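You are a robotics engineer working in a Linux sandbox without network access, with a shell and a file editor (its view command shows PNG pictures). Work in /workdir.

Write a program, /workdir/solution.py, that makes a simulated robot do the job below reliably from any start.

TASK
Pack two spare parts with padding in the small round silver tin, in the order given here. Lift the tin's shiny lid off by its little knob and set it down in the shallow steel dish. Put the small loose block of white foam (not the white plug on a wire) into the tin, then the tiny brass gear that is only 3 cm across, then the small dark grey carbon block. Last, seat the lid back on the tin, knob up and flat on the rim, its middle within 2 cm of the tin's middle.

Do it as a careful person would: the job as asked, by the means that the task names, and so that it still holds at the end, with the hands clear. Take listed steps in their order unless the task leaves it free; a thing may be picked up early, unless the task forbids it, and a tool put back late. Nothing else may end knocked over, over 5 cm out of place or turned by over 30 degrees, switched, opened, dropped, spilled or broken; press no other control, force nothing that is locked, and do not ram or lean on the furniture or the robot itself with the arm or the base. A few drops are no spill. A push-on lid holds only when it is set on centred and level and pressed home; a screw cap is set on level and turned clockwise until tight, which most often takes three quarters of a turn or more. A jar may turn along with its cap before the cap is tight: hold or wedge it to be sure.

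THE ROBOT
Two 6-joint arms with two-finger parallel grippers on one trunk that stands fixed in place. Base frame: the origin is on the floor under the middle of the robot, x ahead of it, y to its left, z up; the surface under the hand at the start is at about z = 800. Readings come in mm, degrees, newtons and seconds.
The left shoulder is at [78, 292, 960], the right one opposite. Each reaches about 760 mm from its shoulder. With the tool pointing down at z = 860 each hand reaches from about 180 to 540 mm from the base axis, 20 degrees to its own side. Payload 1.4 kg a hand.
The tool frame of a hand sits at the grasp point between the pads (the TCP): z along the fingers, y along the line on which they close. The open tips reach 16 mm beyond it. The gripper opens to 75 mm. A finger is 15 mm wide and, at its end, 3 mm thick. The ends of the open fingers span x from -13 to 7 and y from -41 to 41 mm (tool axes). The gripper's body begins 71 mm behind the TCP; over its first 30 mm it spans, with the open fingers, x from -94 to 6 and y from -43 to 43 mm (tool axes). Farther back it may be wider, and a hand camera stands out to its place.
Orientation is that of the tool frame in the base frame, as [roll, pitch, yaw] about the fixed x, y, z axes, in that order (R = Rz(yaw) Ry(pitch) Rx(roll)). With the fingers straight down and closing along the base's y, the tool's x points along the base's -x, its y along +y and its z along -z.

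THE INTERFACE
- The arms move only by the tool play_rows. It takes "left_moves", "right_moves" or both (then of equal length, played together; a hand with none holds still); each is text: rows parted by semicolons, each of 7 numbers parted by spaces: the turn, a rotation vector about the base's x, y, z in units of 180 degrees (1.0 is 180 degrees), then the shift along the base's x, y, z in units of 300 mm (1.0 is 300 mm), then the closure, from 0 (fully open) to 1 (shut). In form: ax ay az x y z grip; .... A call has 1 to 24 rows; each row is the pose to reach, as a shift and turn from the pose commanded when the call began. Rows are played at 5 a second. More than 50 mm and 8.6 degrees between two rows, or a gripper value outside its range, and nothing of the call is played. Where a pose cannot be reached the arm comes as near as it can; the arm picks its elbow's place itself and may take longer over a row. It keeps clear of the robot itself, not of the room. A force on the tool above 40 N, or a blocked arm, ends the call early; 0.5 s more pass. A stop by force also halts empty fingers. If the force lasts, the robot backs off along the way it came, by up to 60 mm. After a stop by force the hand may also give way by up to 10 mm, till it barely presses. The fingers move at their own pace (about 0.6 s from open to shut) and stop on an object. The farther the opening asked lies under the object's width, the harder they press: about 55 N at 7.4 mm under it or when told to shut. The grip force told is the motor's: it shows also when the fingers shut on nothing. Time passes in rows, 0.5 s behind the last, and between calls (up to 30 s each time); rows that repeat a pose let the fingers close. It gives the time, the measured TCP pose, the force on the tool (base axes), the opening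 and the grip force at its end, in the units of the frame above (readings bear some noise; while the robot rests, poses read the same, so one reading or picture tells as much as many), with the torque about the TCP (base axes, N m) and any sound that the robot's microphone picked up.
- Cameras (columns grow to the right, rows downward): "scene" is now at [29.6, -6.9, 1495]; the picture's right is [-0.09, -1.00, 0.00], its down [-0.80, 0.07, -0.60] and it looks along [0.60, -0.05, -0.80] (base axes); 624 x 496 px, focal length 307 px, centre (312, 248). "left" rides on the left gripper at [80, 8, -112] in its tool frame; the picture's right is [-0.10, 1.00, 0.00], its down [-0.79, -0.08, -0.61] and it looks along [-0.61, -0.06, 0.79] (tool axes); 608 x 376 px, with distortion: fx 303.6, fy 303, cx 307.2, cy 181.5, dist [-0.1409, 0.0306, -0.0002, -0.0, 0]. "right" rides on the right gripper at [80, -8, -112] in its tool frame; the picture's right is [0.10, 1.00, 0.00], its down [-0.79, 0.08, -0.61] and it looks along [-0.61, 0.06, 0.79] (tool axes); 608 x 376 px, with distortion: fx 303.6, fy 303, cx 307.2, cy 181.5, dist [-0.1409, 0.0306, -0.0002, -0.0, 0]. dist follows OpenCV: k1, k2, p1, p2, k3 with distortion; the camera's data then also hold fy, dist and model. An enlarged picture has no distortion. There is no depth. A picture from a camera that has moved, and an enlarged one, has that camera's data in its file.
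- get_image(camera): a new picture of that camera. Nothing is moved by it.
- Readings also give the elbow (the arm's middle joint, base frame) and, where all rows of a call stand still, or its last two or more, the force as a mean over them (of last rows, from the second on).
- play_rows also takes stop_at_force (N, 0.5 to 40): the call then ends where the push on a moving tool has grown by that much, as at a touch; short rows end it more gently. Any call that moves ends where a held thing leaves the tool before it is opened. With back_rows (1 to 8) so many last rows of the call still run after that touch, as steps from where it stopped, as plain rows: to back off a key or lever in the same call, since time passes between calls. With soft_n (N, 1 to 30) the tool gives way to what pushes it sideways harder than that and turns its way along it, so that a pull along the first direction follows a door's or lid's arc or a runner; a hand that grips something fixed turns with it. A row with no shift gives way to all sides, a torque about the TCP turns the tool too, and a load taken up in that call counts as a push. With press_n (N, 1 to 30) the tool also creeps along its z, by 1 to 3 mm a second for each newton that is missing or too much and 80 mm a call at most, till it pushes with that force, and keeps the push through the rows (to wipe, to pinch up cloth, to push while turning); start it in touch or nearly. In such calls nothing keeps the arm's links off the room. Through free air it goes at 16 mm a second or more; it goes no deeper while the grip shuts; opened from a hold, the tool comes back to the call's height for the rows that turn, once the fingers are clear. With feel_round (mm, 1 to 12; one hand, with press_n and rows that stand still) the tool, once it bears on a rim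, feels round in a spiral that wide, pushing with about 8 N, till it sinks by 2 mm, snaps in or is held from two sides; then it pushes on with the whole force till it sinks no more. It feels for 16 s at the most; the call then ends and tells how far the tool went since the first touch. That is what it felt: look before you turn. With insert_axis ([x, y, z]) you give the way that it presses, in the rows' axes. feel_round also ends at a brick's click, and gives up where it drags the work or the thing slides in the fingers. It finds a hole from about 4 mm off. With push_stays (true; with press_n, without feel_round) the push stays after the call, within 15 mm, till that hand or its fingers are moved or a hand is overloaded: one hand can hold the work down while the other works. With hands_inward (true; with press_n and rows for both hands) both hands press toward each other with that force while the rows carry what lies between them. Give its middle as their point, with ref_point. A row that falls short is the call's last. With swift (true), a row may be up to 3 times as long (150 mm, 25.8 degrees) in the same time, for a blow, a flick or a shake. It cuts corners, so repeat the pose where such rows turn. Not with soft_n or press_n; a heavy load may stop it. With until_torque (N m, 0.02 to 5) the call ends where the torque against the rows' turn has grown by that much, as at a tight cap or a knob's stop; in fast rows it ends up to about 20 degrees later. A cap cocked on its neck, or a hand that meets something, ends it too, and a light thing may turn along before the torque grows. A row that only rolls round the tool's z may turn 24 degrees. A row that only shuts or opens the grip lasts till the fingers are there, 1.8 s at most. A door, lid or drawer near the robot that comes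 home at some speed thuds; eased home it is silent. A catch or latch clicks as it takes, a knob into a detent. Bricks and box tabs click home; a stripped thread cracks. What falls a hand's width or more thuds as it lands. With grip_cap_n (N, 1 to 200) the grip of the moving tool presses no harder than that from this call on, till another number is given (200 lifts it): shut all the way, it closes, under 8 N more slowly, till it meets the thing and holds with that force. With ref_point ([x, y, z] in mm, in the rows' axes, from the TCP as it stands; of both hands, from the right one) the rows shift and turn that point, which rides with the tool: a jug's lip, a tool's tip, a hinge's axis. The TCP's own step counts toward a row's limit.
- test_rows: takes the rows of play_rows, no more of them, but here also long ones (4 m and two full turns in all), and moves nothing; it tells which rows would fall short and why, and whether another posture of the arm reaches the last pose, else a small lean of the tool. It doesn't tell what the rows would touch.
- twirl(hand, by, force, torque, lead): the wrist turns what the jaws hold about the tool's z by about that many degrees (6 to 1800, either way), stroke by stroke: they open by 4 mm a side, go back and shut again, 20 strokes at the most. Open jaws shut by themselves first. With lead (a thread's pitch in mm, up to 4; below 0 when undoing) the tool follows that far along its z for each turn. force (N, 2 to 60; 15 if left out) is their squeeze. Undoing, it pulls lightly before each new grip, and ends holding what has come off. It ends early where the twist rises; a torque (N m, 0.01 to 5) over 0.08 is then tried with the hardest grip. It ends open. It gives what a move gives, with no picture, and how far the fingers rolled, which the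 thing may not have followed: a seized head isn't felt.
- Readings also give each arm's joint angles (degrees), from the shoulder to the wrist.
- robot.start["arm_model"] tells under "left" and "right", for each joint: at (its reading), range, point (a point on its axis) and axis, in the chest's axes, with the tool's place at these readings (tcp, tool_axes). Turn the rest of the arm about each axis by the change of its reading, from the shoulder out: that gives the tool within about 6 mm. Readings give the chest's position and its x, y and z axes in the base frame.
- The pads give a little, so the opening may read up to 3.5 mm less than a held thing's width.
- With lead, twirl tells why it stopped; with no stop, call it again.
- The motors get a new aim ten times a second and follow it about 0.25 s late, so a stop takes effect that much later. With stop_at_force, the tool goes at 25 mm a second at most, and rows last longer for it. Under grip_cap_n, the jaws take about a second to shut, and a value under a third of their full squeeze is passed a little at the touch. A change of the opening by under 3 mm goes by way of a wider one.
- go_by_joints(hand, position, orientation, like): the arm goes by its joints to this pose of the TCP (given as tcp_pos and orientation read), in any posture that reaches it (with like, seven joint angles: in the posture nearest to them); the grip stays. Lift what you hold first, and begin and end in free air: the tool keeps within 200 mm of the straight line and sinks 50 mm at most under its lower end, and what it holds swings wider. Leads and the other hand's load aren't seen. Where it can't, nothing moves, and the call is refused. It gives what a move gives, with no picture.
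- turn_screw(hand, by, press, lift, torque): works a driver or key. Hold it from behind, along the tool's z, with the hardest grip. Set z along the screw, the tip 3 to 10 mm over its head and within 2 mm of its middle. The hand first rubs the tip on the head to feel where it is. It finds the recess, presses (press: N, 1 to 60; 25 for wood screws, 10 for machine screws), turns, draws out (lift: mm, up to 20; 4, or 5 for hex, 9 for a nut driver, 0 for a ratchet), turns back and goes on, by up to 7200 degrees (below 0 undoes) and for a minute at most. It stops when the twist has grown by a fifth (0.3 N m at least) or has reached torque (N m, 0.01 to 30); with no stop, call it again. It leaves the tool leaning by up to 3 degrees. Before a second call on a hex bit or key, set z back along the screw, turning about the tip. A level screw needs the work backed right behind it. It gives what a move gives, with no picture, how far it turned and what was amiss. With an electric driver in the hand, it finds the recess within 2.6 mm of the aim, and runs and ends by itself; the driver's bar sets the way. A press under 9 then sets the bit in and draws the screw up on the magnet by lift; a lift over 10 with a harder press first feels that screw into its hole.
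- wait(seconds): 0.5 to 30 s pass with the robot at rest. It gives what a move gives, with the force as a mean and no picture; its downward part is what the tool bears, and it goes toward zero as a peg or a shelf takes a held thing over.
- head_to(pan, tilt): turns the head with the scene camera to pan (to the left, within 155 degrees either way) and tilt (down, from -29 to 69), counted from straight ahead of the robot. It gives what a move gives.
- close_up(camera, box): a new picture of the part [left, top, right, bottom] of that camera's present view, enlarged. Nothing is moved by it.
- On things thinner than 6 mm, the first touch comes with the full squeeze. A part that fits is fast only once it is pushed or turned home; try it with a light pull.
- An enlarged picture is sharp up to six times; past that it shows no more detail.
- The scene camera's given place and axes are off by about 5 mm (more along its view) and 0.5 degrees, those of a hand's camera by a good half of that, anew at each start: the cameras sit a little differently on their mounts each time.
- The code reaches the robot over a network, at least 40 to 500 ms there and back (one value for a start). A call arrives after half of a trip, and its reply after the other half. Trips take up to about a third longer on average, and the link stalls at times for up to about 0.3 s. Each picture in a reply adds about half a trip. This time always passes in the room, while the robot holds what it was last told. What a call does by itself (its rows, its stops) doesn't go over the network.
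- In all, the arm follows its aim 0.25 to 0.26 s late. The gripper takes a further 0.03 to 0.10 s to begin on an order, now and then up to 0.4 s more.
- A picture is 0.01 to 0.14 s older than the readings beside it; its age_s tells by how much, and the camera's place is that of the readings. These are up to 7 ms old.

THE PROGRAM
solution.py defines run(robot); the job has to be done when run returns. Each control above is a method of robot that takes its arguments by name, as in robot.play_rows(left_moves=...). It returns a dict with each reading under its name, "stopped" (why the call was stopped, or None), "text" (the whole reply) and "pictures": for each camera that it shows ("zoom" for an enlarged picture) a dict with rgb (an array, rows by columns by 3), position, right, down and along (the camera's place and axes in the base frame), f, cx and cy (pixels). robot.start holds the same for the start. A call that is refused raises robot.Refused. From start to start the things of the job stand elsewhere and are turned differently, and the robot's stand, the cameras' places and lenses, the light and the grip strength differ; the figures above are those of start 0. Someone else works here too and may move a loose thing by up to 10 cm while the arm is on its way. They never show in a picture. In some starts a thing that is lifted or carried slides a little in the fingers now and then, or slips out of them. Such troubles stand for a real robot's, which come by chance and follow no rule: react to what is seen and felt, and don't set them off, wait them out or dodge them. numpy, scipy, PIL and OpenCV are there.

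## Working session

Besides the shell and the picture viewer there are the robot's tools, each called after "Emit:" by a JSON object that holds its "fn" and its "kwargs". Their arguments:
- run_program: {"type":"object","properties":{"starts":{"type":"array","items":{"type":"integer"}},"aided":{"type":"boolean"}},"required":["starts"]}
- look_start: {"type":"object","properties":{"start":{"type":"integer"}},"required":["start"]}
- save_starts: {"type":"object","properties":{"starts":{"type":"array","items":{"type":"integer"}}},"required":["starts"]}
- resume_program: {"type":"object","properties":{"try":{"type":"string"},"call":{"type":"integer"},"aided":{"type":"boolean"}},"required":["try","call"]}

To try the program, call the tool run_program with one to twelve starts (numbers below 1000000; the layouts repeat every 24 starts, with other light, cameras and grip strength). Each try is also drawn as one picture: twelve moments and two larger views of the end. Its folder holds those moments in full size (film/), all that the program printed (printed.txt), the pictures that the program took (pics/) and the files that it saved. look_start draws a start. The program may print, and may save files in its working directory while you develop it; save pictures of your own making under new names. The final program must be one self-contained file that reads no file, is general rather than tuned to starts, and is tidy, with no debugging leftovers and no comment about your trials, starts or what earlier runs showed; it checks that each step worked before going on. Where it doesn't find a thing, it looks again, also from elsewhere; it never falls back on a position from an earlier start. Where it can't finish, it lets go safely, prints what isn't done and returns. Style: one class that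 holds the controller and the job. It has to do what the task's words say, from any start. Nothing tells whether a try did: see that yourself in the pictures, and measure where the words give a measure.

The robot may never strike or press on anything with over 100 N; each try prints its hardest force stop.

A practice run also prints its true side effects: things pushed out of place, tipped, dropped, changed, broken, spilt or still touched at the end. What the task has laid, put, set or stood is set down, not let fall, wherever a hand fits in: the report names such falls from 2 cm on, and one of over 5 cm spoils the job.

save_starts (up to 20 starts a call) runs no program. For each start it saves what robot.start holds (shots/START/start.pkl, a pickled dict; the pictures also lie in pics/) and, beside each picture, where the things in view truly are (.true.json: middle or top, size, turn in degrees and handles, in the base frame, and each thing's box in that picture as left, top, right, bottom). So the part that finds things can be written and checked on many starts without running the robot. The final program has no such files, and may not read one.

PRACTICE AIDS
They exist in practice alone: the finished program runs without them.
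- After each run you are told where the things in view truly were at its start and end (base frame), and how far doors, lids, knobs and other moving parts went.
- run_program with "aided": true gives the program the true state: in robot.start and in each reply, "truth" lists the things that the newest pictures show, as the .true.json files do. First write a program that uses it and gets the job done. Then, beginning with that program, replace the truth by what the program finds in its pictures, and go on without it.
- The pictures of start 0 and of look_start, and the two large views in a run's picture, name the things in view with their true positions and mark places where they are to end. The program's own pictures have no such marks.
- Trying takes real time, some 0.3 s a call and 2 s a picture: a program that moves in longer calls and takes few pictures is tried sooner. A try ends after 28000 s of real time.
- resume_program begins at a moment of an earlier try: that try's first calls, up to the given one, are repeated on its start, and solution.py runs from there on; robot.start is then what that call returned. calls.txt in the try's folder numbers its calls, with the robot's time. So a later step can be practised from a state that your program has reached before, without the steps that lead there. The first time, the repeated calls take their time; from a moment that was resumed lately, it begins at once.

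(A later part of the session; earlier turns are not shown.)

Emit:
{"fn": "run_program", "kwargs": {"starts": [156,164,165,166,167,168,169,170,171,172,173,174]}}

```text
start 156: the program ran to its end; ended at 372 s after 173 calls; force stops 0; side effects: none; picture: runs/035_start156/film.png
truly, at the start (base frame, mm): plug middle [410.0, -50.0, 853.0], turned 180.0 degrees; steel parts dish middle [550.0, -80.0, 821.0], turned 180.0 degrees; foam piece middle [375.0, -189.0, 809.0]; dross tin middle [410.0, -50.0, 820.0], turned 180.0 degrees; brass pinion middle [475.0, 145.0, 806.0], turned -22.0 degrees; carbon brush middle [393.0, 142.0, 804.0], turned 109.0 degrees; output shaft middle [396.0, -262.0, 850.0], turned to -0.0 degrees (shut -2.0, open 2.0); worm gearbox middle [416.0, -319.0, 859.0], turned -164.0 degrees; output shaft middle [569.0, -196.0, 850.0], turned to -0.0 degrees (shut -2.0, open 2.0); output shaft middle [518.0, -326.0, 850.0], turned to -0.0 degrees (shut -2.0, open 2.0); worm gearbox middle [575.0, -257.0, 859.0], turned -178.0 degrees; worm gearbox middle [541.0, -383.0, 859.0], turned -162.0 degrees; white connector middle [626.0, -182.0, 808.0], turned -108.0 degrees; worm gearbox middle [413.0, -504.0, 859.0], turned -80.0 degrees; output shaft middle [414.0, -507.0, 850.0], turned to 0.0 degrees (shut -2.0, open 2.0)
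truly, at the end (base frame, mm): plug middle [406.0, -52.0, 853.0], turned -179.0 degrees; steel parts dish middle [550.0, -80.0, 821.0], turned 180.0 degrees; foam piece middle [396.0, -61.0, 813.0]; dross tin middle [409.0, -50.0, 820.0], turned -178.0 degrees; brass pinion middle [417.0, -47.0, 810.0], turned 25.0 degrees; carbon brush middle [407.0, -51.0, 824.0], turned -169.0 degrees; worm gearbox middle [416.0, -319.0, 859.0], turned -164.0 degrees; output shaft middle [396.0, -262.0, 850.0], turned to -0.0 degrees (shut -2.0, open 2.0); worm gearbox middle [413.0, -504.0, 859.0], turned -80.0 degrees; output shaft middle [414.0, -507.0, 850.0], turned to 0.0 degrees (shut -2.0, open 2.0); output shaft middle [518.0, -326.0, 850.0], turned to -0.0 degrees (shut -2.0, open 2.0); output shaft middle [332.0, -561.0, 850.0], turned to -0.0 degrees (shut -2.0, open 2.0); worm gearbox middle [541.0, -383.0, 859.0], turned -162.0 degrees; worm gearbox middle [321.0, -621.0, 859.0], turned 166.0 degrees; worm gearbox middle [575.0, -257.0, 859.0], turned -178.0 degrees; output shaft middle [569.0, -196.0, 850.0], turned to -0.0 degrees (shut -2.0, open 2.0)
truly, parts that move: output shaft turns from -2 (shut) to 2 (open) degrees: -0 at the start, -0 to -0 on the way, -0 at the end; output shaft turns from -2 (shut) to 2 (open) degrees: -0 at the start, -0 to -0 on the way, -0 at the end; output shaft turns from -2 (shut) to 2 (open) degrees: -0 at the start, -0 to -0 on the way, -0 at the end; output shaft turns from -2 (shut) to 2 (open) degrees: 0 at the start, 0 to 0 on the way, 0 at the end; output shaft turns from -2 (shut) to 2 (open) degrees: -0 at the start, -0 to -0 on the way, -0 at the end; output shaft turns from -2 (shut) to 2 (open) degrees: -0 at the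 start, -0 to -0 on the way, -0 at the end
The foam, the gear and the carbon block are in the tin, and the lid is on.

start 164: the program ran to its end; ended at 334 s after 177 calls; force stops 0; side effects: none; picture: runs/035_start164/film.png
truly, at the start (base frame, mm): plug middle [360.0, -50.0, 853.0], turned 180.0 degrees; steel parts dish middle [500.0, -80.0, 821.0], turned 180.0 degrees; foam piece middle [325.0, -189.0, 809.0]; dross tin middle [360.0, -50.0, 820.0], turned 180.0 degrees; brass pinion middle [261.0, 135.0, 806.0], turned -16.0 degrees; carbon brush middle [321.0, 171.0, 804.0], turned -153.0 degrees; output shaft middle [346.0, -262.0, 850.0], turned to -0.0 degrees (shut -2.0, open 2.0); worm gearbox middle [366.0, -319.0, 859.0], turned -164.0 degrees; output shaft middle [519.0, -196.0, 850.0], turned to -0.0 degrees (shut -2.0, open 2.0); output shaft middle [468.0, -326.0, 850.0], turned to -0.0 degrees (shut -2.0, open 2.0); worm gearbox middle [525.0, -257.0, 859.0], turned -178.0 degrees; white connector middle [576.0, -182.0, 808.0], turned -108.0 degrees; worm gearbox middle [491.0, -383.0, 859.0], turned -162.0 degrees; shaft sleeve middle [594.0, 297.0, 820.0], turned -71.0 degrees; worm gearbox middle [363.0, -504.0, 859.0], turned -80.0 degrees
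truly, at the end (base frame, mm): plug middle [360.0, -52.0, 853.0], turned -180.0 degrees; steel parts dish middle [500.0, -80.0, 821.0], turned 180.0 degrees; foam piece middle [347.0, -60.0, 813.0]; dross tin middle [360.0, -50.0, 820.0], turned 180.0 degrees; brass pinion middle [365.0, -44.0, 810.0], turned 61.0 degrees; carbon brush middle [362.0, -49.0, 823.0], turned -140.0 degrees; worm gearbox middle [366.0, -319.0, 859.0], turned -164.0 degrees; output shaft middle [346.0, -262.0, 850.0], turned to -0.0 degrees (shut -2.0, open 2.0); worm gearbox middle [363.0, -504.0, 859.0], turned -80.0 degrees; output shaft middle [364.0, -507.0, 850.0], turned to 0.0 degrees (shut -2.0, open 2.0); output shaft middle [468.0, -326.0, 850.0], turned to -0.0 degrees (shut -2.0, open 2.0); worm gearbox middle [491.0, -383.0, 859.0], turned -162.0 degrees; output shaft middle [282.0, -561.0, 850.0], turned to -0.0 degrees (shut -2.0, open 2.0); worm gearbox middle [525.0, -257.0, 859.0], turned -178.0 degrees; worm gearbox middle [271.0, -621.0, 859.0], turned 166.0 degrees; output shaft middle [519.0, -196.0, 850.0], turned to -0.0 degrees (shut -2.0, open 2.0)
truly, parts that move: output shaft turns from -2 (shut) to 2 (open) degrees: -0 at the start, -0 to -0 on the way, -0 at the end; output shaft turns from -2 (shut) to 2 (open) degrees: -0 at the start, -0 to -0 on the way, -0 at the end; output shaft turns from -2 (shut) to 2 (open) degrees: -0 at the start, -0 to -0 on the way, -0 at the end; output shaft turns from -2 (shut) to 2 (open) degrees: 0 at the start, 0 to 0 on the way, 0 at the end; output shaft turns from -2 (shut) to 2 (open) degrees: -0 at the start, -0 to -0 on the way, -0 at the end; output shaft turns from -2 (shut) to 2 (open) degrees: -0 at the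 start, -0 to -0 on the way, -0 at the end; output shaft turns from -2 (shut) to 2 (open) degrees: -0 at the start, -0 to -0 on the way, -0 at the end
The foam, the gear and the carbon block are in the tin, and the lid is on.

start 165: the program ran to its end; ended at 377 s after 185 calls; force stops 0; side effects: none; picture: runs/035_start165/film.png
truly, at the start (base frame, mm): plug middle [410.0, 0.0, 853.0], turned 180.0 degrees; steel parts dish middle [550.0, -30.0, 821.0], turned 180.0 degrees; foam piece middle [375.0, -139.0, 809.0]; dross tin middle [410.0, 0.0, 820.0], turned 180.0 degrees; brass pinion middle [353.0, 229.0, 806.0], turned 87.0 degrees; carbon brush middle [541.0, 149.0, 804.0], turned 130.0 degrees; output shaft middle [396.0, -212.0, 850.0], turned to -0.0 degrees (shut -2.0, open 2.0); worm gearbox middle [416.0, -269.0, 859.0], turned -164.0 degrees; output shaft middle [518.0, -276.0, 850.0], turned to -0.0 degrees (shut -2.0, open 2.0); output shaft middle [569.0, -146.0, 850.0], turned to -0.0 degrees (shut -2.0, open 2.0); worm gearbox middle [575.0, -207.0, 859.0], turned -178.0 degrees; worm gearbox middle [541.0, -333.0, 859.0], turned -162.0 degrees; worm gearbox middle [413.0, -454.0, 859.0], turned -80.0 degrees; output shaft middle [414.0, -457.0, 850.0], turned to 0.0 degrees (shut -2.0, open 2.0); white connector middle [626.0, -132.0, 808.0], turned -108.0 degrees; shaft sleeve middle [644.0, 347.0, 820.0], turned -71.0 degrees
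truly, at the end (base frame, mm): plug middle [409.0, 0.0, 853.0], turned -179.0 degrees; steel parts dish middle [550.0, -30.0, 821.0], turned 180.0 degrees; foam piece middle [422.0, 13.0, 813.0]; dross tin middle [410.0, 0.0, 820.0], turned -180.0 degrees; brass pinion middle [408.0, -7.0, 810.0], turned -30.0 degrees; carbon brush middle [411.0, -2.0, 823.0], turned 47.0 degrees; worm gearbox middle [416.0, -269.0, 859.0], turned -164.0 degrees; output shaft middle [396.0, -212.0, 850.0], turned to -0.0 degrees (shut -2.0, open 2.0); worm gearbox middle [413.0, -454.0, 859.0], turned -80.0 degrees; output shaft middle [414.0, -457.0, 850.0], turned to 0.0 degrees (shut -2.0, open 2.0); output shaft middle [332.0, -511.0, 850.0], turned to -0.0 degrees (shut -2.0, open 2.0); output shaft middle [518.0, -276.0, 850.0], turned to -0.0 degrees (shut -2.0, open 2.0); worm gearbox middle [321.0, -571.0, 859.0], turned 166.0 degrees; worm gearbox middle [541.0, -333.0, 859.0], turned -162.0 degrees; gear motor middle [444.0, -577.0, 922.0], turned -172.0 degrees; worm gearbox middle [575.0, -207.0, 859.0], turned -178.0 degrees
truly, parts that move: output shaft turns from -2 (shut) to 2 (open) degrees: -0 at the start, -0 to -0 on the way, -0 at the end; output shaft turns from -2 (shut) to 2 (open) degrees: -0 at the start, -0 to -0 on the way, -0 at the end; output shaft turns from -2 (shut) to 2 (open) degrees: -0 at the start, -0 to -0 on the way, -0 at the end; output shaft turns from -2 (shut) to 2 (open) degrees: 0 at the start, 0 to 0 on the way, 0 at the end; output shaft turns from -2 (shut) to 2 (open) degrees: -0 at the start, -0 to -0 on the way, -0 at the end; output shaft turns from -2 (shut) to 2 (open) degrees: -0 at the start, -0 to -0 on the way, -0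 at the end; output shaft turns from -2 (shut) to 2 (open) degrees: -0 at the start, -0 to -0 on the way, -0 at the end
The foam, the gear and the carbon block are in the tin, and the lid is on.

start 166: the program ran to its end; ended at 347 s after 174 calls; force stops 0; side effects: none; picture: runs/035_start166/film.png
truly, at the start (base frame, mm): plug middle [360.0, -50.0, 853.0], turned 180.0 degrees; steel parts dish middle [496.0, -59.0, 821.0], turned -89.0 degrees; foam piece middle [325.0, -189.0, 809.0]; dross tin middle [360.0, -50.0, 820.0], turned 180.0 degrees; brass pinion middle [401.0, 70.0, 806.0], turned 98.0 degrees; carbon brush middle [447.0, 150.0, 804.0], turned -65.0 degrees; output shaft middle [346.0, -262.0, 850.0], turned to -0.0 degrees (shut -2.0, open 2.0); worm gearbox middle [366.0, -319.0, 859.0], turned -164.0 degrees; output shaft middle [519.0, -196.0, 850.0], turned to -0.0 degrees (shut -2.0, open 2.0); output shaft middle [468.0, -326.0, 850.0], turned to -0.0 degrees (shut -2.0, open 2.0); worm gearbox middle [525.0, -257.0, 859.0], turned -178.0 degrees; white connector middle [576.0, -182.0, 808.0], turned -108.0 degrees; worm gearbox middle [491.0, -383.0, 859.0], turned -162.0 degrees; shaft sleeve middle [594.0, 297.0, 820.0], turned -71.0 degrees
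truly, at the end (base frame, mm): plug middle [359.0, -52.0, 853.0], turned -179.0 degrees; steel parts dish middle [496.0, -59.0, 821.0], turned -89.0 degrees; foam piece middle [349.0, -58.0, 813.0]; dross tin middle [361.0, -50.0, 820.0], turned -179.0 degrees; brass pinion middle [372.0, -44.0, 810.0], turned 89.0 degrees; carbon brush middle [362.0, -53.0, 824.0], turned -95.0 degrees; worm gearbox middle [366.0, -319.0, 859.0], turned -164.0 degrees; output shaft middle [346.0, -262.0, 850.0], turned to -0.0 degrees (shut -2.0, open 2.0); worm gearbox middle [363.0, -504.0, 859.0], turned -80.0 degrees; output shaft middle [364.0, -507.0, 850.0], turned to 0.0 degrees (shut -2.0, open 2.0); output shaft middle [468.0, -326.0, 850.0], turned to -0.0 degrees (shut -2.0, open 2.0); worm gearbox middle [491.0, -383.0, 859.0], turned -162.0 degrees; output shaft middle [282.0, -561.0, 850.0], turned to -0.0 degrees (shut -2.0, open 2.0); worm gearbox middle [525.0, -257.0, 859.0], turned -178.0 degrees; worm gearbox middle [271.0, -621.0, 859.0], turned 166.0 degrees; output shaft middle [519.0, -196.0, 850.0], turned to -0.0 degrees (shut -2.0, open 2.0)
truly, parts that move: output shaft turns from -2 (shut) to 2 (open) degrees: -0 at the start, -0 to -0 on the way, -0 at the end; output shaft turns from -2 (shut) to 2 (open) degrees: -0 at the start, -0 to -0 on the way, -0 at the end; output shaft turns from -2 (shut) to 2 (open) degrees: -0 at the start, -0 to -0 on the way, -0 at the end; output shaft turns from -2 (shut) to 2 (open) degrees: 0 at the start, 0 to 0 on the way, 0 at the end; output shaft turns from -2 (shut) to 2 (open) degrees: -0 at the start, -0 to -0 on the way, -0 at the end; output shaft turns from -2 (shut) to 2 (open) degrees: -0 at the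 start, -0 to -0 on the way, -0 at the end
The foam, the gear and the carbon block are in the tin, and the lid is on.

start 167: the program ran to its end; ended at 389 s after 183 calls; force stops 0; side effects: none; picture: runs/035_start167/film.png
truly, at the start (base frame, mm): plug middle [410.0, 0.0, 853.0], turned -180.0 degrees; steel parts dish middle [550.0, -30.0, 821.0], turned 180.0 degrees; foam piece middle [375.0, -139.0, 809.0]; dross tin middle [410.0, 0.0, 820.0], turned -180.0 degrees; brass pinion middle [474.0, 185.0, 806.0], turned 152.0 degrees; carbon brush middle [442.0, 127.0, 804.0], turned 176.0 degrees; worm gearbox middle [417.0, -269.0, 859.0], turned -164.0 degrees; output shaft middle [396.0, -212.0, 850.0], turned to -0.0 degrees (shut -2.0, open 2.0); worm gearbox middle [413.0, -453.0, 859.0], turned -80.0 degrees; output shaft middle [414.0, -457.0, 850.0], turned to 0.0 degrees (shut -2.0, open 2.0); output shaft middle [332.0, -511.0, 850.0], turned to -0.0 degrees (shut -2.0, open 2.0); output shaft middle [519.0, -276.0, 850.0], turned to -0.0 degrees (shut -2.0, open 2.0); worm gearbox middle [541.0, -333.0, 859.0], turned -162.0 degrees; worm gearbox middle [321.0, -571.0, 859.0], turned 166.0 degrees; worm gearbox middle [575.0, -207.0, 859.0], turned -178.0 degrees; output shaft middle [569.0, -146.0, 850.0], turned to -0.0 degrees (shut -2.0, open 2.0)
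truly, at the end (base frame, mm): plug middle [411.0, 1.0, 853.0], turned -178.0 degrees; steel parts dish middle [550.0, -30.0, 821.0], turned 180.0 degrees; foam piece middle [420.0, 11.0, 813.0]; dross tin middle [410.0, 0.0, 820.0], turned 180.0 degrees; brass pinion middle [404.0, -5.0, 810.0], turned -159.0 degrees; carbon brush middle [405.0, 0.0, 823.0], turned -162.0 degrees; worm gearbox middle [417.0, -269.0, 859.0], turned -164.0 degrees; output shaft middle [396.0, -212.0, 850.0], turned to -0.0 degrees (shut -2.0, open 2.0); worm gearbox middle [413.0, -453.0, 859.0], turned -80.0 degrees; output shaft middle [414.0, -457.0, 850.0], turned to 0.0 degrees (shut -2.0, open 2.0); output shaft middle [332.0, -511.0, 850.0], turned to -0.0 degrees (shut -2.0, open 2.0); worm gearbox middle [321.0, -571.0, 859.0], turned 166.0 degrees; output shaft middle [519.0, -276.0, 850.0], turned to -0.0 degrees (shut -2.0, open 2.0); worm gearbox middle [541.0, -333.0, 859.0], turned -162.0 degrees; gear motor middle [445.0, -576.0, 922.0], turned -172.0 degrees; worm gearbox middle [575.0, -207.0, 859.0], turned -178.0 degrees
truly, parts that move: output shaft turns from -2 (shut) to 2 (open) degrees: -0 at the start, -0 to -0 on the way, -0 at the end; output shaft turns from -2 (shut) to 2 (open) degrees: 0 at the start, 0 to 0 on the way, 0 at the end; output shaft turns from -2 (shut) to 2 (open) degrees: -0 at the start, -0 to -0 on the way, -0 at the end; output shaft turns from -2 (shut) to 2 (open) degrees: -0 at the start, -0 to -0 on the way, -0 at the end; output shaft turns from -2 (shut) to 2 (open) degrees: -0 at the start, -0 to -0 on the way, -0 at the end; output shaft turns from -2 (shut) to 2 (open) degrees: -0 at the start, -0 to -0 on the way, -0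 at the end; output shaft turns from -2 (shut) to 2 (open) degrees: -0 at the start, -0 to -0 on the way, -0 at the end
The foam, the gear and the carbon block are in the tin, and the lid is on.

start 168: the program ran to its end; ended at 443 s after 195 calls; force stops 0; side effects: none; picture: runs/035_start168/film.png
truly, at the start (base frame, mm): plug middle [410.0, 0.0, 853.0], turned -180.0 degrees; steel parts dish middle [550.0, -30.0, 821.0], turned 180.0 degrees; foam piece middle [375.0, -139.0, 809.0]; dross tin middle [410.0, 0.0, 820.0], turned -180.0 degrees; brass pinion middle [381.0, 223.0, 806.0], turned 38.0 degrees; carbon brush middle [499.0, 203.0, 804.0], turned -120.0 degrees; worm gearbox middle [417.0, -269.0, 859.0], turned -164.0 degrees; output shaft middle [396.0, -212.0, 850.0], turned to -0.0 degrees (shut -2.0, open 2.0); worm gearbox middle [413.0, -453.0, 859.0], turned -80.0 degrees; output shaft middle [414.0, -457.0, 850.0], turned to 0.0 degrees (shut -2.0, open 2.0); output shaft middle [332.0, -511.0, 850.0], turned to -0.0 degrees (shut -2.0, open 2.0); output shaft middle [519.0, -276.0, 850.0], turned to -0.0 degrees (shut -2.0, open 2.0); worm gearbox middle [541.0, -333.0, 859.0], turned -162.0 degrees; worm gearbox middle [321.0, -571.0, 859.0], turned 166.0 degrees; worm gearbox middle [575.0, -207.0, 859.0], turned -178.0 degrees; output shaft middle [569.0, -146.0, 850.0], turned to -0.0 degrees (shut -2.0, open 2.0)
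truly, at the end (base frame, mm): plug middle [408.0, -1.0, 853.0], turned -176.0 degrees; steel parts dish middle [550.0, -30.0, 821.0], turned 180.0 degrees; foam piece middle [399.0, -14.0, 813.0]; dross tin middle [409.0, 0.0, 820.0], turned 178.0 degrees; brass pinion middle [413.0, 5.0, 810.0], turned 98.0 degrees; carbon brush middle [409.0, -2.0, 824.0], turned -130.0 degrees; worm gearbox middle [417.0, -269.0, 859.0], turned -164.0 degrees; worm gearbox middle [413.0, -453.0, 859.0], turned -80.0 degrees; output shaft middle [332.0, -511.0, 850.0], turned to -0.0 degrees (shut -2.0, open 2.0); output shaft middle [396.0, -212.0, 850.0], turned to -0.0 degrees (shut -2.0, open 2.0); output shaft middle [414.0, -457.0, 850.0], turned to 0.0 degrees (shut -2.0, open 2.0); worm gearbox middle [321.0, -571.0, 859.0], turned 166.0 degrees; output shaft middle [519.0, -276.0, 850.0], turned to -0.0 degrees (shut -2.0, open 2.0); worm gearbox middle [541.0, -333.0, 859.0], turned -162.0 degrees; gear motor middle [445.0, -576.0, 922.0], turned -172.0 degrees; worm gearbox middle [575.0, -207.0, 859.0], turned -178.0 degrees
truly, parts that move: output shaft turns from -2 (shut) to 2 (open) degrees: -0 at the start, -0 to -0 on the way, -0 at the end; output shaft turns from -2 (shut) to 2 (open) degrees: 0 at the start, 0 to 0 on the way, 0 at the end; output shaft turns from -2 (shut) to 2 (open) degrees: -0 at the start, -0 to -0 on the way, -0 at the end; output shaft turns from -2 (shut) to 2 (open) degrees: -0 at the start, -0 to -0 on the way, -0 at the end; output shaft turns from -2 (shut) to 2 (open) degrees: -0 at the start, -0 to -0 on the way, -0 at the end; output shaft turns from -2 (shut) to 2 (open) degrees: -0 at the start, -0 to -0 on the way, -0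 at the end; output shaft turns from -2 (shut) to 2 (open) degrees: -0 at the start, -0 to -0 on the way, -0 at the end
Setback: the lid slipped out of the fingers.
The foam, the gear and the carbon block are in the tin, and the lid is on.

start 169: the program ran to its end; ended at 352 s after 179 calls; force stops 0; side effects: none; picture: runs/035_start169/film.png
truly, at the start (base frame, mm): plug middle [410.0, -50.0, 853.0], turned 180.0 degrees; steel parts dish middle [550.0, -80.0, 821.0], turned 180.0 degrees; foam piece middle [375.0, -189.0, 809.0]; dross tin middle [410.0, -50.0, 820.0], turned 180.0 degrees; brass pinion middle [338.0, -30.0, 806.0], turned 153.0 degrees; carbon brush middle [508.0, 72.0, 804.0], turned 44.0 degrees; output shaft middle [396.0, -262.0, 850.0], turned to -0.0 degrees (shut -2.0, open 2.0); worm gearbox middle [416.0, -319.0, 859.0], turned -164.0 degrees; output shaft middle [569.0, -196.0, 850.0], turned to -0.0 degrees (shut -2.0, open 2.0); worm gearbox middle [575.0, -257.0, 859.0], turned -178.0 degrees; worm gearbox middle [541.0, -383.0, 859.0], turned -162.0 degrees; shaft sleeve middle [644.0, 297.0, 820.0], turned -71.0 degrees; worm gearbox middle [413.0, -504.0, 859.0], turned -80.0 degrees; shaft sleeve middle [645.0, 362.0, 820.0], turned -93.0 degrees; output shaft middle [414.0, -507.0, 850.0], turned to 0.0 degrees (shut -2.0, open 2.0); white connector middle [626.0, -182.0, 808.0], turned -108.0 degrees
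truly, at the end (base frame, mm): plug middle [409.0, -49.0, 853.0], turned 179.0 degrees; steel parts dish middle [550.0, -80.0, 821.0], turned 180.0 degrees; foam piece middle [398.0, -59.0, 813.0]; dross tin middle [410.0, -49.0, 820.0], turned 180.0 degrees; carbon brush middle [415.0, -45.0, 823.0], turned 36.0 degrees; worm gearbox middle [416.0, -319.0, 859.0], turned -164.0 degrees; output shaft middle [396.0, -262.0, 850.0], turned to -0.0 degrees (shut -2.0, open 2.0); worm gearbox middle [413.0, -504.0, 859.0], turned -80.0 degrees; output shaft middle [414.0, -507.0, 850.0], turned to 0.0 degrees (shut -2.0, open 2.0); output shaft middle [332.0, -561.0, 850.0], turned to -0.0 degrees (shut -2.0, open 2.0); output shaft middle [518.0, -326.0, 850.0], turned to -0.0 degrees (shut -2.0, open 2.0); worm gearbox middle [541.0, -383.0, 859.0], turned -162.0 degrees; worm gearbox middle [321.0, -621.0, 859.0], turned 166.0 degrees; worm gearbox middle [575.0, -257.0, 859.0], turned -178.0 degrees; gear motor middle [444.0, -627.0, 922.0], turned -172.0 degrees; output shaft middle [569.0, -196.0, 850.0], turned to -0.0 degrees (shut -2.0, open 2.0)
truly, parts that move: output shaft turns from -2 (shut) to 2 (open) degrees: -0 at the start, -0 to -0 on the way, -0 at the end; output shaft turns from -2 (shut) to 2 (open) degrees: -0 at the start, -0 to -0 on the way, -0 at the end; output shaft turns from -2 (shut) to 2 (open) degrees: 0 at the start, 0 to 0 on the way, 0 at the end; output shaft turns from -2 (shut) to 2 (open) degrees: -0 at the start, -0 to -0 on the way, -0 at the end; output shaft turns from -2 (shut) to 2 (open) degrees: -0 at the start, -0 to -0 on the way, -0 at the end; output shaft turns from -2 (shut) to 2 (open) degrees: -0 at the start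, -0 to -0 on the way, -0 at the end; output shaft turns from -2 (shut) to 2 (open) degrees: -0 at the start, -0 to -0 on the way, -0 at the end
The foam, the gear and the carbon block are in the tin, and the lid is on.

start 170: the program ran to its end; ended at 396 s after 184 calls; force stops 0; side effects: none; picture: runs/035_start170/film.png
truly, at the start (base frame, mm): plug middle [410.0, 0.0, 853.0], turned -180.0 degrees; steel parts dish middle [550.0, -30.0, 821.0], turned 180.0 degrees; foam piece middle [375.0, -139.0, 809.0]; dross tin middle [410.0, 0.0, 820.0], turned -180.0 degrees; brass pinion middle [335.0, 29.0, 806.0], turned -172.0 degrees; carbon brush middle [391.0, 217.0, 804.0], turned 118.0 degrees; worm gearbox middle [417.0, -269.0, 859.0], turned -164.0 degrees; output shaft middle [396.0, -212.0, 850.0], turned to -0.0 degrees (shut -2.0, open 2.0); worm gearbox middle [413.0, -453.0, 859.0], turned -80.0 degrees; output shaft middle [414.0, -457.0, 850.0], turned to 0.0 degrees (shut -2.0, open 2.0); output shaft middle [332.0, -511.0, 850.0], turned to -0.0 degrees (shut -2.0, open 2.0); output shaft middle [519.0, -276.0, 850.0], turned to -0.0 degrees (shut -2.0, open 2.0); worm gearbox middle [541.0, -333.0, 859.0], turned -162.0 degrees; worm gearbox middle [321.0, -571.0, 859.0], turned 166.0 degrees; worm gearbox middle [575.0, -207.0, 859.0], turned -178.0 degrees; output shaft middle [569.0, -146.0, 850.0], turned to -0.0 degrees (shut -2.0, open 2.0)
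truly, at the end (base frame, mm): plug middle [409.0, -2.0, 853.0], turned -178.0 degrees; steel parts dish middle [550.0, -30.0, 821.0], turned -180.0 degrees; foam piece middle [401.0, -13.0, 814.0]; dross tin middle [410.0, -1.0, 820.0], turned 180.0 degrees; brass pinion middle [419.0, 6.0, 810.0], turned -136.0 degrees; carbon brush middle [413.0, 1.0, 823.0], turned -150.0 degrees; worm gearbox middle [417.0, -269.0, 859.0], turned -164.0 degrees; output shaft middle [396.0, -212.0, 850.0], turned to -0.0 degrees (shut -2.0, open 2.0); worm gearbox middle [413.0, -453.0, 859.0], turned -80.0 degrees; output shaft middle [414.0, -457.0, 850.0], turned to 0.0 degrees (shut -2.0, open 2.0); output shaft middle [332.0, -511.0, 850.0], turned to -0.0 degrees (shut -2.0, open 2.0); output shaft middle [519.0, -276.0, 850.0], turned to -0.0 degrees (shut -2.0, open 2.0); worm gearbox middle [321.0, -571.0, 859.0], turned 166.0 degrees; worm gearbox middle [541.0, -333.0, 859.0], turned -162.0 degrees; gear motor middle [445.0, -576.0, 922.0], turned -172.0 degrees; worm gearbox middle [575.0, -207.0, 859.0], turned -178.0 degrees
truly, parts that move: output shaft turns from -2 (shut) to 2 (open) degrees: -0 at the start, -0 to -0 on the way, -0 at the end; output shaft turns from -2 (shut) to 2 (open) degrees: 0 at the start, 0 to 0 on the way, 0 at the end; output shaft turns from -2 (shut) to 2 (open) degrees: -0 at the start, -0 to -0 on the way, -0 at the end; output shaft turns from -2 (shut) to 2 (open) degrees: -0 at the start, -0 to -0 on the way, -0 at the end; output shaft turns from -2 (shut) to 2 (open) degrees: -0 at the start, -0 to -0 on the way, -0 at the end; output shaft turns from -2 (shut) to 2 (open) degrees: -0 at the start, -0 to -0 on the way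, -0 at the end; output shaft turns from -2 (shut) to 2 (open) degrees: -0 at the start, -0 to -0 on the way, -0 at the end
The foam, the gear and the carbon block are in the tin, and the lid is on.

start 171: the program ran to its end; ended at 501 s after 241 calls; force stops 0; side effects: none; picture: runs/035_start171/film.png
truly, at the start (base frame, mm): plug middle [410.0, 0.0, 853.0], turned 180.0 degrees; steel parts dish middle [550.0, -30.0, 821.0], turned 180.0 degrees; foam piece middle [375.0, -139.0, 809.0]; dross tin middle [410.0, 0.0, 820.0], turned 180.0 degrees; brass pinion middle [459.0, 160.0, 806.0], turned -142.0 degrees; carbon brush middle [532.0, 177.0, 804.0], turned 172.0 degrees; output shaft middle [396.0, -212.0, 850.0], turned to -0.0 degrees (shut -2.0, open 2.0); worm gearbox middle [416.0, -269.0, 859.0], turned -164.0 degrees; output shaft middle [569.0, -146.0, 850.0], turned to -0.0 degrees (shut -2.0, open 2.0); output shaft middle [518.0, -276.0, 850.0], turned to -0.0 degrees (shut -2.0, open 2.0); worm gearbox middle [575.0, -207.0, 859.0], turned -178.0 degrees; worm gearbox middle [541.0, -333.0, 859.0], turned -162.0 degrees; worm gearbox middle [413.0, -454.0, 859.0], turned -80.0 degrees; output shaft middle [414.0, -457.0, 850.0], turned to 0.0 degrees (shut -2.0, open 2.0); white connector middle [626.0, -132.0, 808.0], turned -108.0 degrees; output shaft middle [332.0, -511.0, 850.0], turned to -0.0 degrees (shut -2.0, open 2.0)
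truly, at the end (base frame, mm): plug middle [407.0, -2.0, 853.0], turned -138.0 degrees; steel parts dish middle [550.0, -30.0, 821.0], turned 180.0 degrees; foam piece middle [395.0, -10.0, 813.0]; dross tin middle [409.0, 0.0, 820.0], turned 180.0 degrees; brass pinion middle [417.0, 1.0, 810.0], turned -77.0 degrees; carbon brush middle [413.0, 3.0, 823.0], turned -146.0 degrees; worm gearbox middle [416.0, -269.0, 859.0], turned -164.0 degrees; output shaft middle [396.0, -212.0, 850.0], turned to -0.0 degrees (shut -2.0, open 2.0); worm gearbox middle [413.0, -454.0, 859.0], turned -80.0 degrees; output shaft middle [414.0, -457.0, 850.0], turned to 0.0 degrees (shut -2.0, open 2.0); output shaft middle [332.0, -511.0, 850.0], turned to -0.0 degrees (shut -2.0, open 2.0); output shaft middle [518.0, -276.0, 850.0], turned to -0.0 degrees (shut -2.0, open 2.0); worm gearbox middle [321.0, -571.0, 859.0], turned 166.0 degrees; worm gearbox middle [541.0, -333.0, 859.0], turned -162.0 degrees; gear motor middle [444.0, -577.0, 922.0], turned -172.0 degrees; worm gearbox middle [575.0, -207.0, 859.0], turned -178.0 degrees
truly, parts that move: output shaft turns from -2 (shut) to 2 (open) degrees: -0 at the start, -0 to -0 on the way, -0 at the end; output shaft turns from -2 (shut) to 2 (open) degrees: -0 at the start, -0 to -0 on the way, -0 at the end; output shaft turns from -2 (shut) to 2 (open) degrees: -0 at the start, -0 to -0 on the way, -0 at the end; output shaft turns from -2 (shut) to 2 (open) degrees: 0 at the start, 0 to 0 on the way, 0 at the end; output shaft turns from -2 (shut) to 2 (open) degrees: -0 at the start, -0 to -0 on the way, -0 at the end; output shaft turns from -2 (shut) to 2 (open) degrees: -0 at the start, -0 to -0 on the way, -0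 at the end; output shaft turns from -2 (shut) to 2 (open) degrees: -0 at the start, -0 to -0 on the way, -0 at the end; output shaft turns from -2 (shut) to 2 (open) degrees: -0 at the start, -0 to -0 on the way, -0 at the end
Setback: the lid slipped out of the fingers.
Setback: the brass gear slipped out of the fingers.
The foam, the gear and the carbon block are in the tin, and the lid is on.

start 172: the program ran to its end; ended at 368 s after 180 calls; force stops 0; side effects: none; picture: runs/035_start172/film.png
truly, at the start (base frame, mm): plug middle [410.0, 0.0, 853.0], turned -180.0 degrees; steel parts dish middle [550.0, -30.0, 821.0], turned 180.0 degrees; foam piece middle [375.0, -139.0, 809.0]; dross tin middle [410.0, 0.0, 820.0], turned -180.0 degrees; brass pinion middle [450.0, 169.0, 806.0], turned 133.0 degrees; carbon brush middle [523.0, 71.0, 804.0], turned 0.0 degrees; worm gearbox middle [417.0, -269.0, 859.0], turned -164.0 degrees; output shaft middle [396.0, -212.0, 850.0], turned to -0.0 degrees (shut -2.0, open 2.0); worm gearbox middle [413.0, -453.0, 859.0], turned -80.0 degrees; output shaft middle [414.0, -457.0, 850.0], turned to 0.0 degrees (shut -2.0, open 2.0); output shaft middle [332.0, -511.0, 850.0], turned to -0.0 degrees (shut -2.0, open 2.0); output shaft middle [519.0, -276.0, 850.0], turned to -0.0 degrees (shut -2.0, open 2.0); worm gearbox middle [541.0, -333.0, 859.0], turned -162.0 degrees; worm gearbox middle [321.0, -571.0, 859.0], turned 166.0 degrees; worm gearbox middle [575.0, -207.0, 859.0], turned -178.0 degrees; output shaft middle [569.0, -146.0, 850.0], turned to -0.0 degrees (shut -2.0, open 2.0)
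truly, at the end (base frame, mm): plug middle [410.0, 0.0, 853.0], turned -176.0 degrees; steel parts dish middle [550.0, -30.0, 821.0], turned -180.0 degrees; foam piece middle [399.0, -13.0, 813.0]; dross tin middle [410.0, 0.0, 820.0], turned -180.0 degrees; brass pinion middle [414.0, 9.0, 810.0], turned 38.0 degrees; carbon brush middle [413.0, 2.0, 823.0], turned 33.0 degrees; worm gearbox middle [417.0, -269.0, 859.0], turned -164.0 degrees; output shaft middle [396.0, -212.0, 850.0], turned to -0.0 degrees (shut -2.0, open 2.0); worm gearbox middle [413.0, -453.0, 859.0], turned -80.0 degrees; output shaft middle [414.0, -457.0, 850.0], turned to 0.0 degrees (shut -2.0, open 2.0); output shaft middle [332.0, -511.0, 850.0], turned to -0.0 degrees (shut -2.0, open 2.0); worm gearbox middle [321.0, -571.0, 859.0], turned 166.0 degrees; output shaft middle [519.0, -276.0, 850.0], turned to -0.0 degrees (shut -2.0, open 2.0); worm gearbox middle [541.0, -333.0, 859.0], turned -162.0 degrees; gear motor middle [445.0, -576.0, 922.0], turned -172.0 degrees; worm gearbox middle [575.0, -207.0, 859.0], turned -178.0 degrees
truly, parts that move: output shaft turns from -2 (shut) to 2 (open) degrees: -0 at the start, -0 to -0 on the way, -0 at the end; output shaft turns from -2 (shut) to 2 (open) degrees: 0 at the start, 0 to 0 on the way, 0 at the end; output shaft turns from -2 (shut) to 2 (open) degrees: -0 at the start, -0 to -0 on the way, -0 at the end; output shaft turns from -2 (shut) to 2 (open) degrees: -0 at the start, -0 to -0 on the way, -0 at the end; output shaft turns from -2 (shut) to 2 (open) degrees: -0 at the start, -0 to -0 on the way, -0 at the end; output shaft turns from -2 (shut) to 2 (open) degrees: -0 at the start, -0 to -0 on the way, -0 at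 the end; output shaft turns from -2 (shut) to 2 (open) degrees: -0 at the start, -0 to -0 on the way, -0 at the end
The foam, the gear and the carbon block are in the tin, and the lid is on.

start 173: the program ran to its end; ended at 387 s after 179 calls; force stops 0; side effects: none; picture: runs/035_start173/film.png
truly, at the start (base frame, mm): plug middle [460.0, 0.0, 853.0], turned -180.0 degrees; steel parts dish middle [595.0, 3.0, 821.0], turned 84.0 degrees; foam piece middle [425.0, -139.0, 809.0]; dross tin middle [460.0, 0.0, 820.0], turned -180.0 degrees; brass pinion middle [392.0, 239.0, 806.0], turned -92.0 degrees; carbon brush middle [619.0, 190.0, 804.0], turned 61.0 degrees; worm gearbox middle [467.0, -269.0, 859.0], turned -164.0 degrees; output shaft middle [446.0, -212.0, 850.0], turned to -0.0 degrees (shut -2.0, open 2.0); worm gearbox middle [463.0, -453.0, 859.0], turned -80.0 degrees; output shaft middle [464.0, -457.0, 850.0], turned to 0.0 degrees (shut -2.0, open 2.0); output shaft middle [382.0, -511.0, 850.0], turned to -0.0 degrees (shut -2.0, open 2.0); worm gearbox middle [371.0, -571.0, 859.0], turned 166.0 degrees; worm gearbox middle [591.0, -333.0, 859.0], turned -162.0 degrees; worm gearbox middle [625.0, -207.0, 859.0], turned -178.0 degrees; output shaft middle [619.0, -146.0, 850.0], turned to -0.0 degrees (shut -2.0, open 2.0); gear motor middle [495.0, -576.0, 922.0], turned -172.0 degrees
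truly, at the end (base frame, mm): plug middle [461.0, -3.0, 853.0], turned 179.0 degrees; steel parts dish middle [595.0, 3.0, 821.0], turned 84.0 degrees; foam piece middle [449.0, -14.0, 813.0]; dross tin middle [459.0, -1.0, 820.0], turned -180.0 degrees; brass pinion middle [461.0, 8.0, 810.0], turned 170.0 degrees; carbon brush middle [464.0, -3.0, 820.0], turned -36.0 degrees; output shaft middle [382.0, -511.0, 850.0], turned to -0.0 degrees (shut -2.0, open 2.0); worm gearbox middle [467.0, -269.0, 859.0], turned -164.0 degrees; worm gearbox middle [463.0, -453.0, 859.0], turned -80.0 degrees; output shaft middle [446.0, -212.0, 850.0], turned to -0.0 degrees (shut -2.0, open 2.0); output shaft middle [464.0, -457.0, 850.0], turned to 0.0 degrees (shut -2.0, open 2.0); worm gearbox middle [371.0, -571.0, 859.0], turned 166.0 degrees; output shaft middle [569.0, -276.0, 850.0], turned to -0.0 degrees (shut -2.0, open 2.0); worm gearbox middle [591.0, -333.0, 859.0], turned -162.0 degrees; gear motor middle [495.0, -576.0, 922.0], turned -172.0 degrees; worm gearbox middle [625.0, -207.0, 859.0], turned -178.0 degrees
truly, parts that move: output shaft turns from -2 (shut) to 2 (open) degrees: -0 at the start, -0 to -0 on the way, -0 at the end; output shaft turns from -2 (shut) to 2 (open) degrees: 0 at the start, 0 to 0 on the way, 0 at the end; output shaft turns from -2 (shut) to 2 (open) degrees: -0 at the start, -0 to -0 on the way, -0 at the end; output shaft turns from -2 (shut) to 2 (open) degrees: -0 at the start, -0 to -0 on the way, -0 at the end; output shaft turns from -2 (shut) to 2 (open) degrees: -0 at the start, -0 to -0 on the way, -0 at the end; output shaft turns from -2 (shut) to 2 (open) degrees: -0 at the start, -0 to -0 on the way, -0 at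 the end; output shaft turns from -2 (shut) to 2 (open) degrees: -0 at the start, -0 to -0 on the way, -0 at the end; output shaft turns from -2 (shut) to 2 (open) degrees: -0 at the start, -0 to -0 on the way, -0 at the end
The foam, the gear and the carbon block are in the tin, and the lid is on.

start 174: the program ran to its end; ended at 360 s after 184 calls; force stops 0; side effects: none; picture: runs/035_start174/film.png
truly, at the start (base frame, mm): plug middle [410.0, 0.0, 853.0], turned 180.0 degrees; steel parts dish middle [550.0, -30.0, 821.0], turned 180.0 degrees; foam piece middle [375.0, -139.0, 809.0]; dross tin middle [410.0, 0.0, 820.0], turned 180.0 degrees; brass pinion middle [415.0, 91.0, 806.0], turned -178.0 degrees; carbon brush middle [585.0, 82.0, 804.0], turned 10.0 degrees; output shaft middle [396.0, -212.0, 850.0], turned to -0.0 degrees (shut -2.0, open 2.0); worm gearbox middle [416.0, -269.0, 859.0], turned -164.0 degrees; output shaft middle [518.0, -276.0, 850.0], turned to -0.0 degrees (shut -2.0, open 2.0); output shaft middle [569.0, -146.0, 850.0], turned to -0.0 degrees (shut -2.0, open 2.0); worm gearbox middle [575.0, -207.0, 859.0], turned -178.0 degrees; worm gearbox middle [541.0, -333.0, 859.0], turned -162.0 degrees; worm gearbox middle [413.0, -454.0, 859.0], turned -80.0 degrees; output shaft middle [414.0, -457.0, 850.0], turned to 0.0 degrees (shut -2.0, open 2.0); output shaft middle [332.0, -511.0, 850.0], turned to -0.0 degrees (shut -2.0, open 2.0); white connector middle [626.0, -132.0, 808.0], turned -108.0 degrees
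truly, at the end (base frame, mm): plug middle [407.0, -2.0, 853.0], turned -179.0 degrees; steel parts dish middle [550.0, -30.0, 821.0], turned 180.0 degrees; foam piece middle [398.0, -13.0, 814.0]; dross tin middle [410.0, 0.0, 820.0], turned -180.0 degrees; brass pinion middle [415.0, 3.0, 810.0], turned 175.0 degrees; carbon brush middle [412.0, -8.0, 824.0], turned -74.0 degrees; worm gearbox middle [416.0, -269.0, 859.0], turned -164.0 degrees; worm gearbox middle [413.0, -454.0, 859.0], turned -80.0 degrees; output shaft middle [332.0, -511.0, 850.0], turned to -0.0 degrees (shut -2.0, open 2.0); output shaft middle [414.0, -457.0, 850.0], turned to 0.0 degrees (shut -2.0, open 2.0); output shaft middle [396.0, -212.0, 850.0], turned to -0.0 degrees (shut -2.0, open 2.0); worm gearbox middle [321.0, -571.0, 859.0], turned 166.0 degrees; output shaft middle [518.0, -276.0, 850.0], turned to -0.0 degrees (shut -2.0, open 2.0); worm gearbox middle [541.0, -333.0, 859.0], turned -162.0 degrees; gear motor middle [444.0, -577.0, 922.0], turned -172.0 degrees; worm gearbox middle [575.0, -207.0, 859.0], turned -178.0 degrees
truly, parts that move: output shaft turns from -2 (shut) to 2 (open) degrees: -0 at the start, -0 to -0 on the way, -0 at the end; output shaft turns from -2 (shut) to 2 (open) degrees: -0 at the start, -0 to -0 on the way, -0 at the end; output shaft turns from -2 (shut) to 2 (open) degrees: -0 at the start, -0 to -0 on the way, -0 at the end; output shaft turns from -2 (shut) to 2 (open) degrees: 0 at the start, 0 to 0 on the way, 0 at the end; output shaft turns from -2 (shut) to 2 (open) degrees: -0 at the start, -0 to -0 on the way, -0 at the end; output shaft turns from -2 (shut) to 2 (open) degrees: -0 at the start, -0 to -0 on the way, -0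 at the end; output shaft turns from -2 (shut) to 2 (open) degrees: -0 at the start, -0 to -0 on the way, -0 at the end
The foam, the gear and the carbon block are in the tin, and the lid is on.
```

```bash
cd /workdir && cat tinfilm.py | head -30; python3 tinfilm.py 035_start169,410,-50 035_start168,410,0 035_start171,410,0; grep -n -i -E "setback|slipp|pick|put " runs/035_start168/printed.txt | cut -c1-200 | head -40;  grep -n -i -E "setback|slipp|pick|put " runs/035_start171/printed.txt | cut -c1-200 | head -40; ls runs/035_start171; cat lg.sh
```

```text
"""rows: each try; columns: the tin in every head survey (from the saved zoom pictures)"""
import sys,glob,json,re,cv2,numpy as np
def tiles(d):
    out=[];cur=[]
    for f in sorted(glob.glob(d+'/pics/*_zoom.json')):
        cur.append(f)
        if len(cur)==4: out.append(cur);cur=[]
    return out
def crop(group,at,half=60,px=130):
    u=np.linspace(half,-half,px); img=np.zeros((px,px,3),np.uint8)
    X,Y=np.meshgrid(u,u,indexing='ij'); P=np.stack([X+at[0],Y+at[1],0*X+at[2]],-1)
    for f in group:
        c=json.load(open(f)); im=cv2.imread(f[:-5]+'.png'); q=P-c['position']
        z=q@c['along']; x=c['cx']-.5+c['f']*(q@c['right'])/z; y=c['cy']-.5+c['f']*(q@c['down'])/z
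        ok=(x>=0)&(y>=0)&(x<im.shape[1]-1)&(y<im.shape[0]-1)
        img[ok]=cv2.remap(im,x.astype(np.float32),y.astype(np.float32),cv2.INTER_CUBIC)[ok]
    return img
if __name__=='__main__':
    rows=[]
    for a in sys.argv[1:]:
        d,x,y=a.split(',')
        r=[crop(g,(float(x),float(y),835)) for g in tiles('runs/'+d)][1:]
        cv2.putText(r[0],d.split('start')[1],(3,16),0,.6,(0,255,255),2); rows.append(r)
    n=max(map(len,rows))
    cv2.imwrite('v/a.png',np.vstack([np.hstack(r+[0*r[0]]*(n-len(r))) for r in rows]))
1:Setback: the lid slipped out of the fingers.
1:Setback: the lid slipped out of the fingers.
2:Setback: the brass gear slipped out of the fingers.
calls.txt
film
film.png
log.pkl
log.txt
moves.pkl
pics
printed.txt
solution.py
#!/bin/bash
# lg.sh run start from to
awk -v a=$3 -v b=$4 '{ if ($1 ~ /^[0-9]+$/ && $3 !~ /^(pick|put|take_stock)/) n=$1; if (n>=a && n<=b) print }' /workdir/runs/$1_start$2/log.txt | grep -v "!! None .*stops so far" | sed -E 's/mount=[^]]*\]//; s/, /,/g; s/t0z[0-9.]*//g; s/\.0\b//g; s/ +/ /g' | cut -c1-${5:-190}
```

View /workdir/v/a.png

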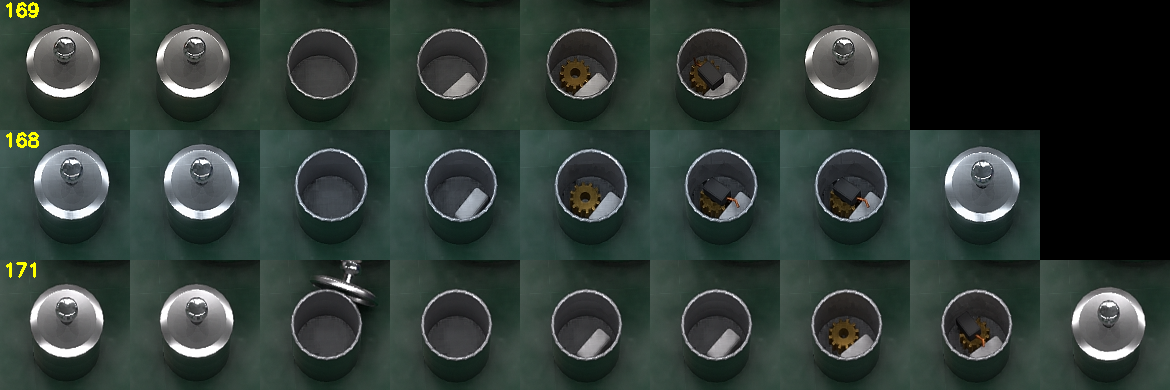

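```bash
cd /workdir && cp core.py core_v10.py && cp core.py solution.py && awk 'length>120' solution.py | wc -l && grep -n -E "open\(|pickle|truth|imwrite|TODO|start [0-9]|debug" solution.py; python3 -m pyflakes solution.py 2>&1 | head; grep -n "print(" solution.py
```

```text
0
python3.13: No module named pyflakes
1083:            print(f"While clearing the {arm.name} hand: {setback}.")
1100:                print(f"Setback: {setback}.")
1105:            print(f"Not done: the {thing.name} is not put {where} the {vessel.name}.")
1107:            print("The foam, the gear and the carbon block are in the tin, and the lid is on.")
```

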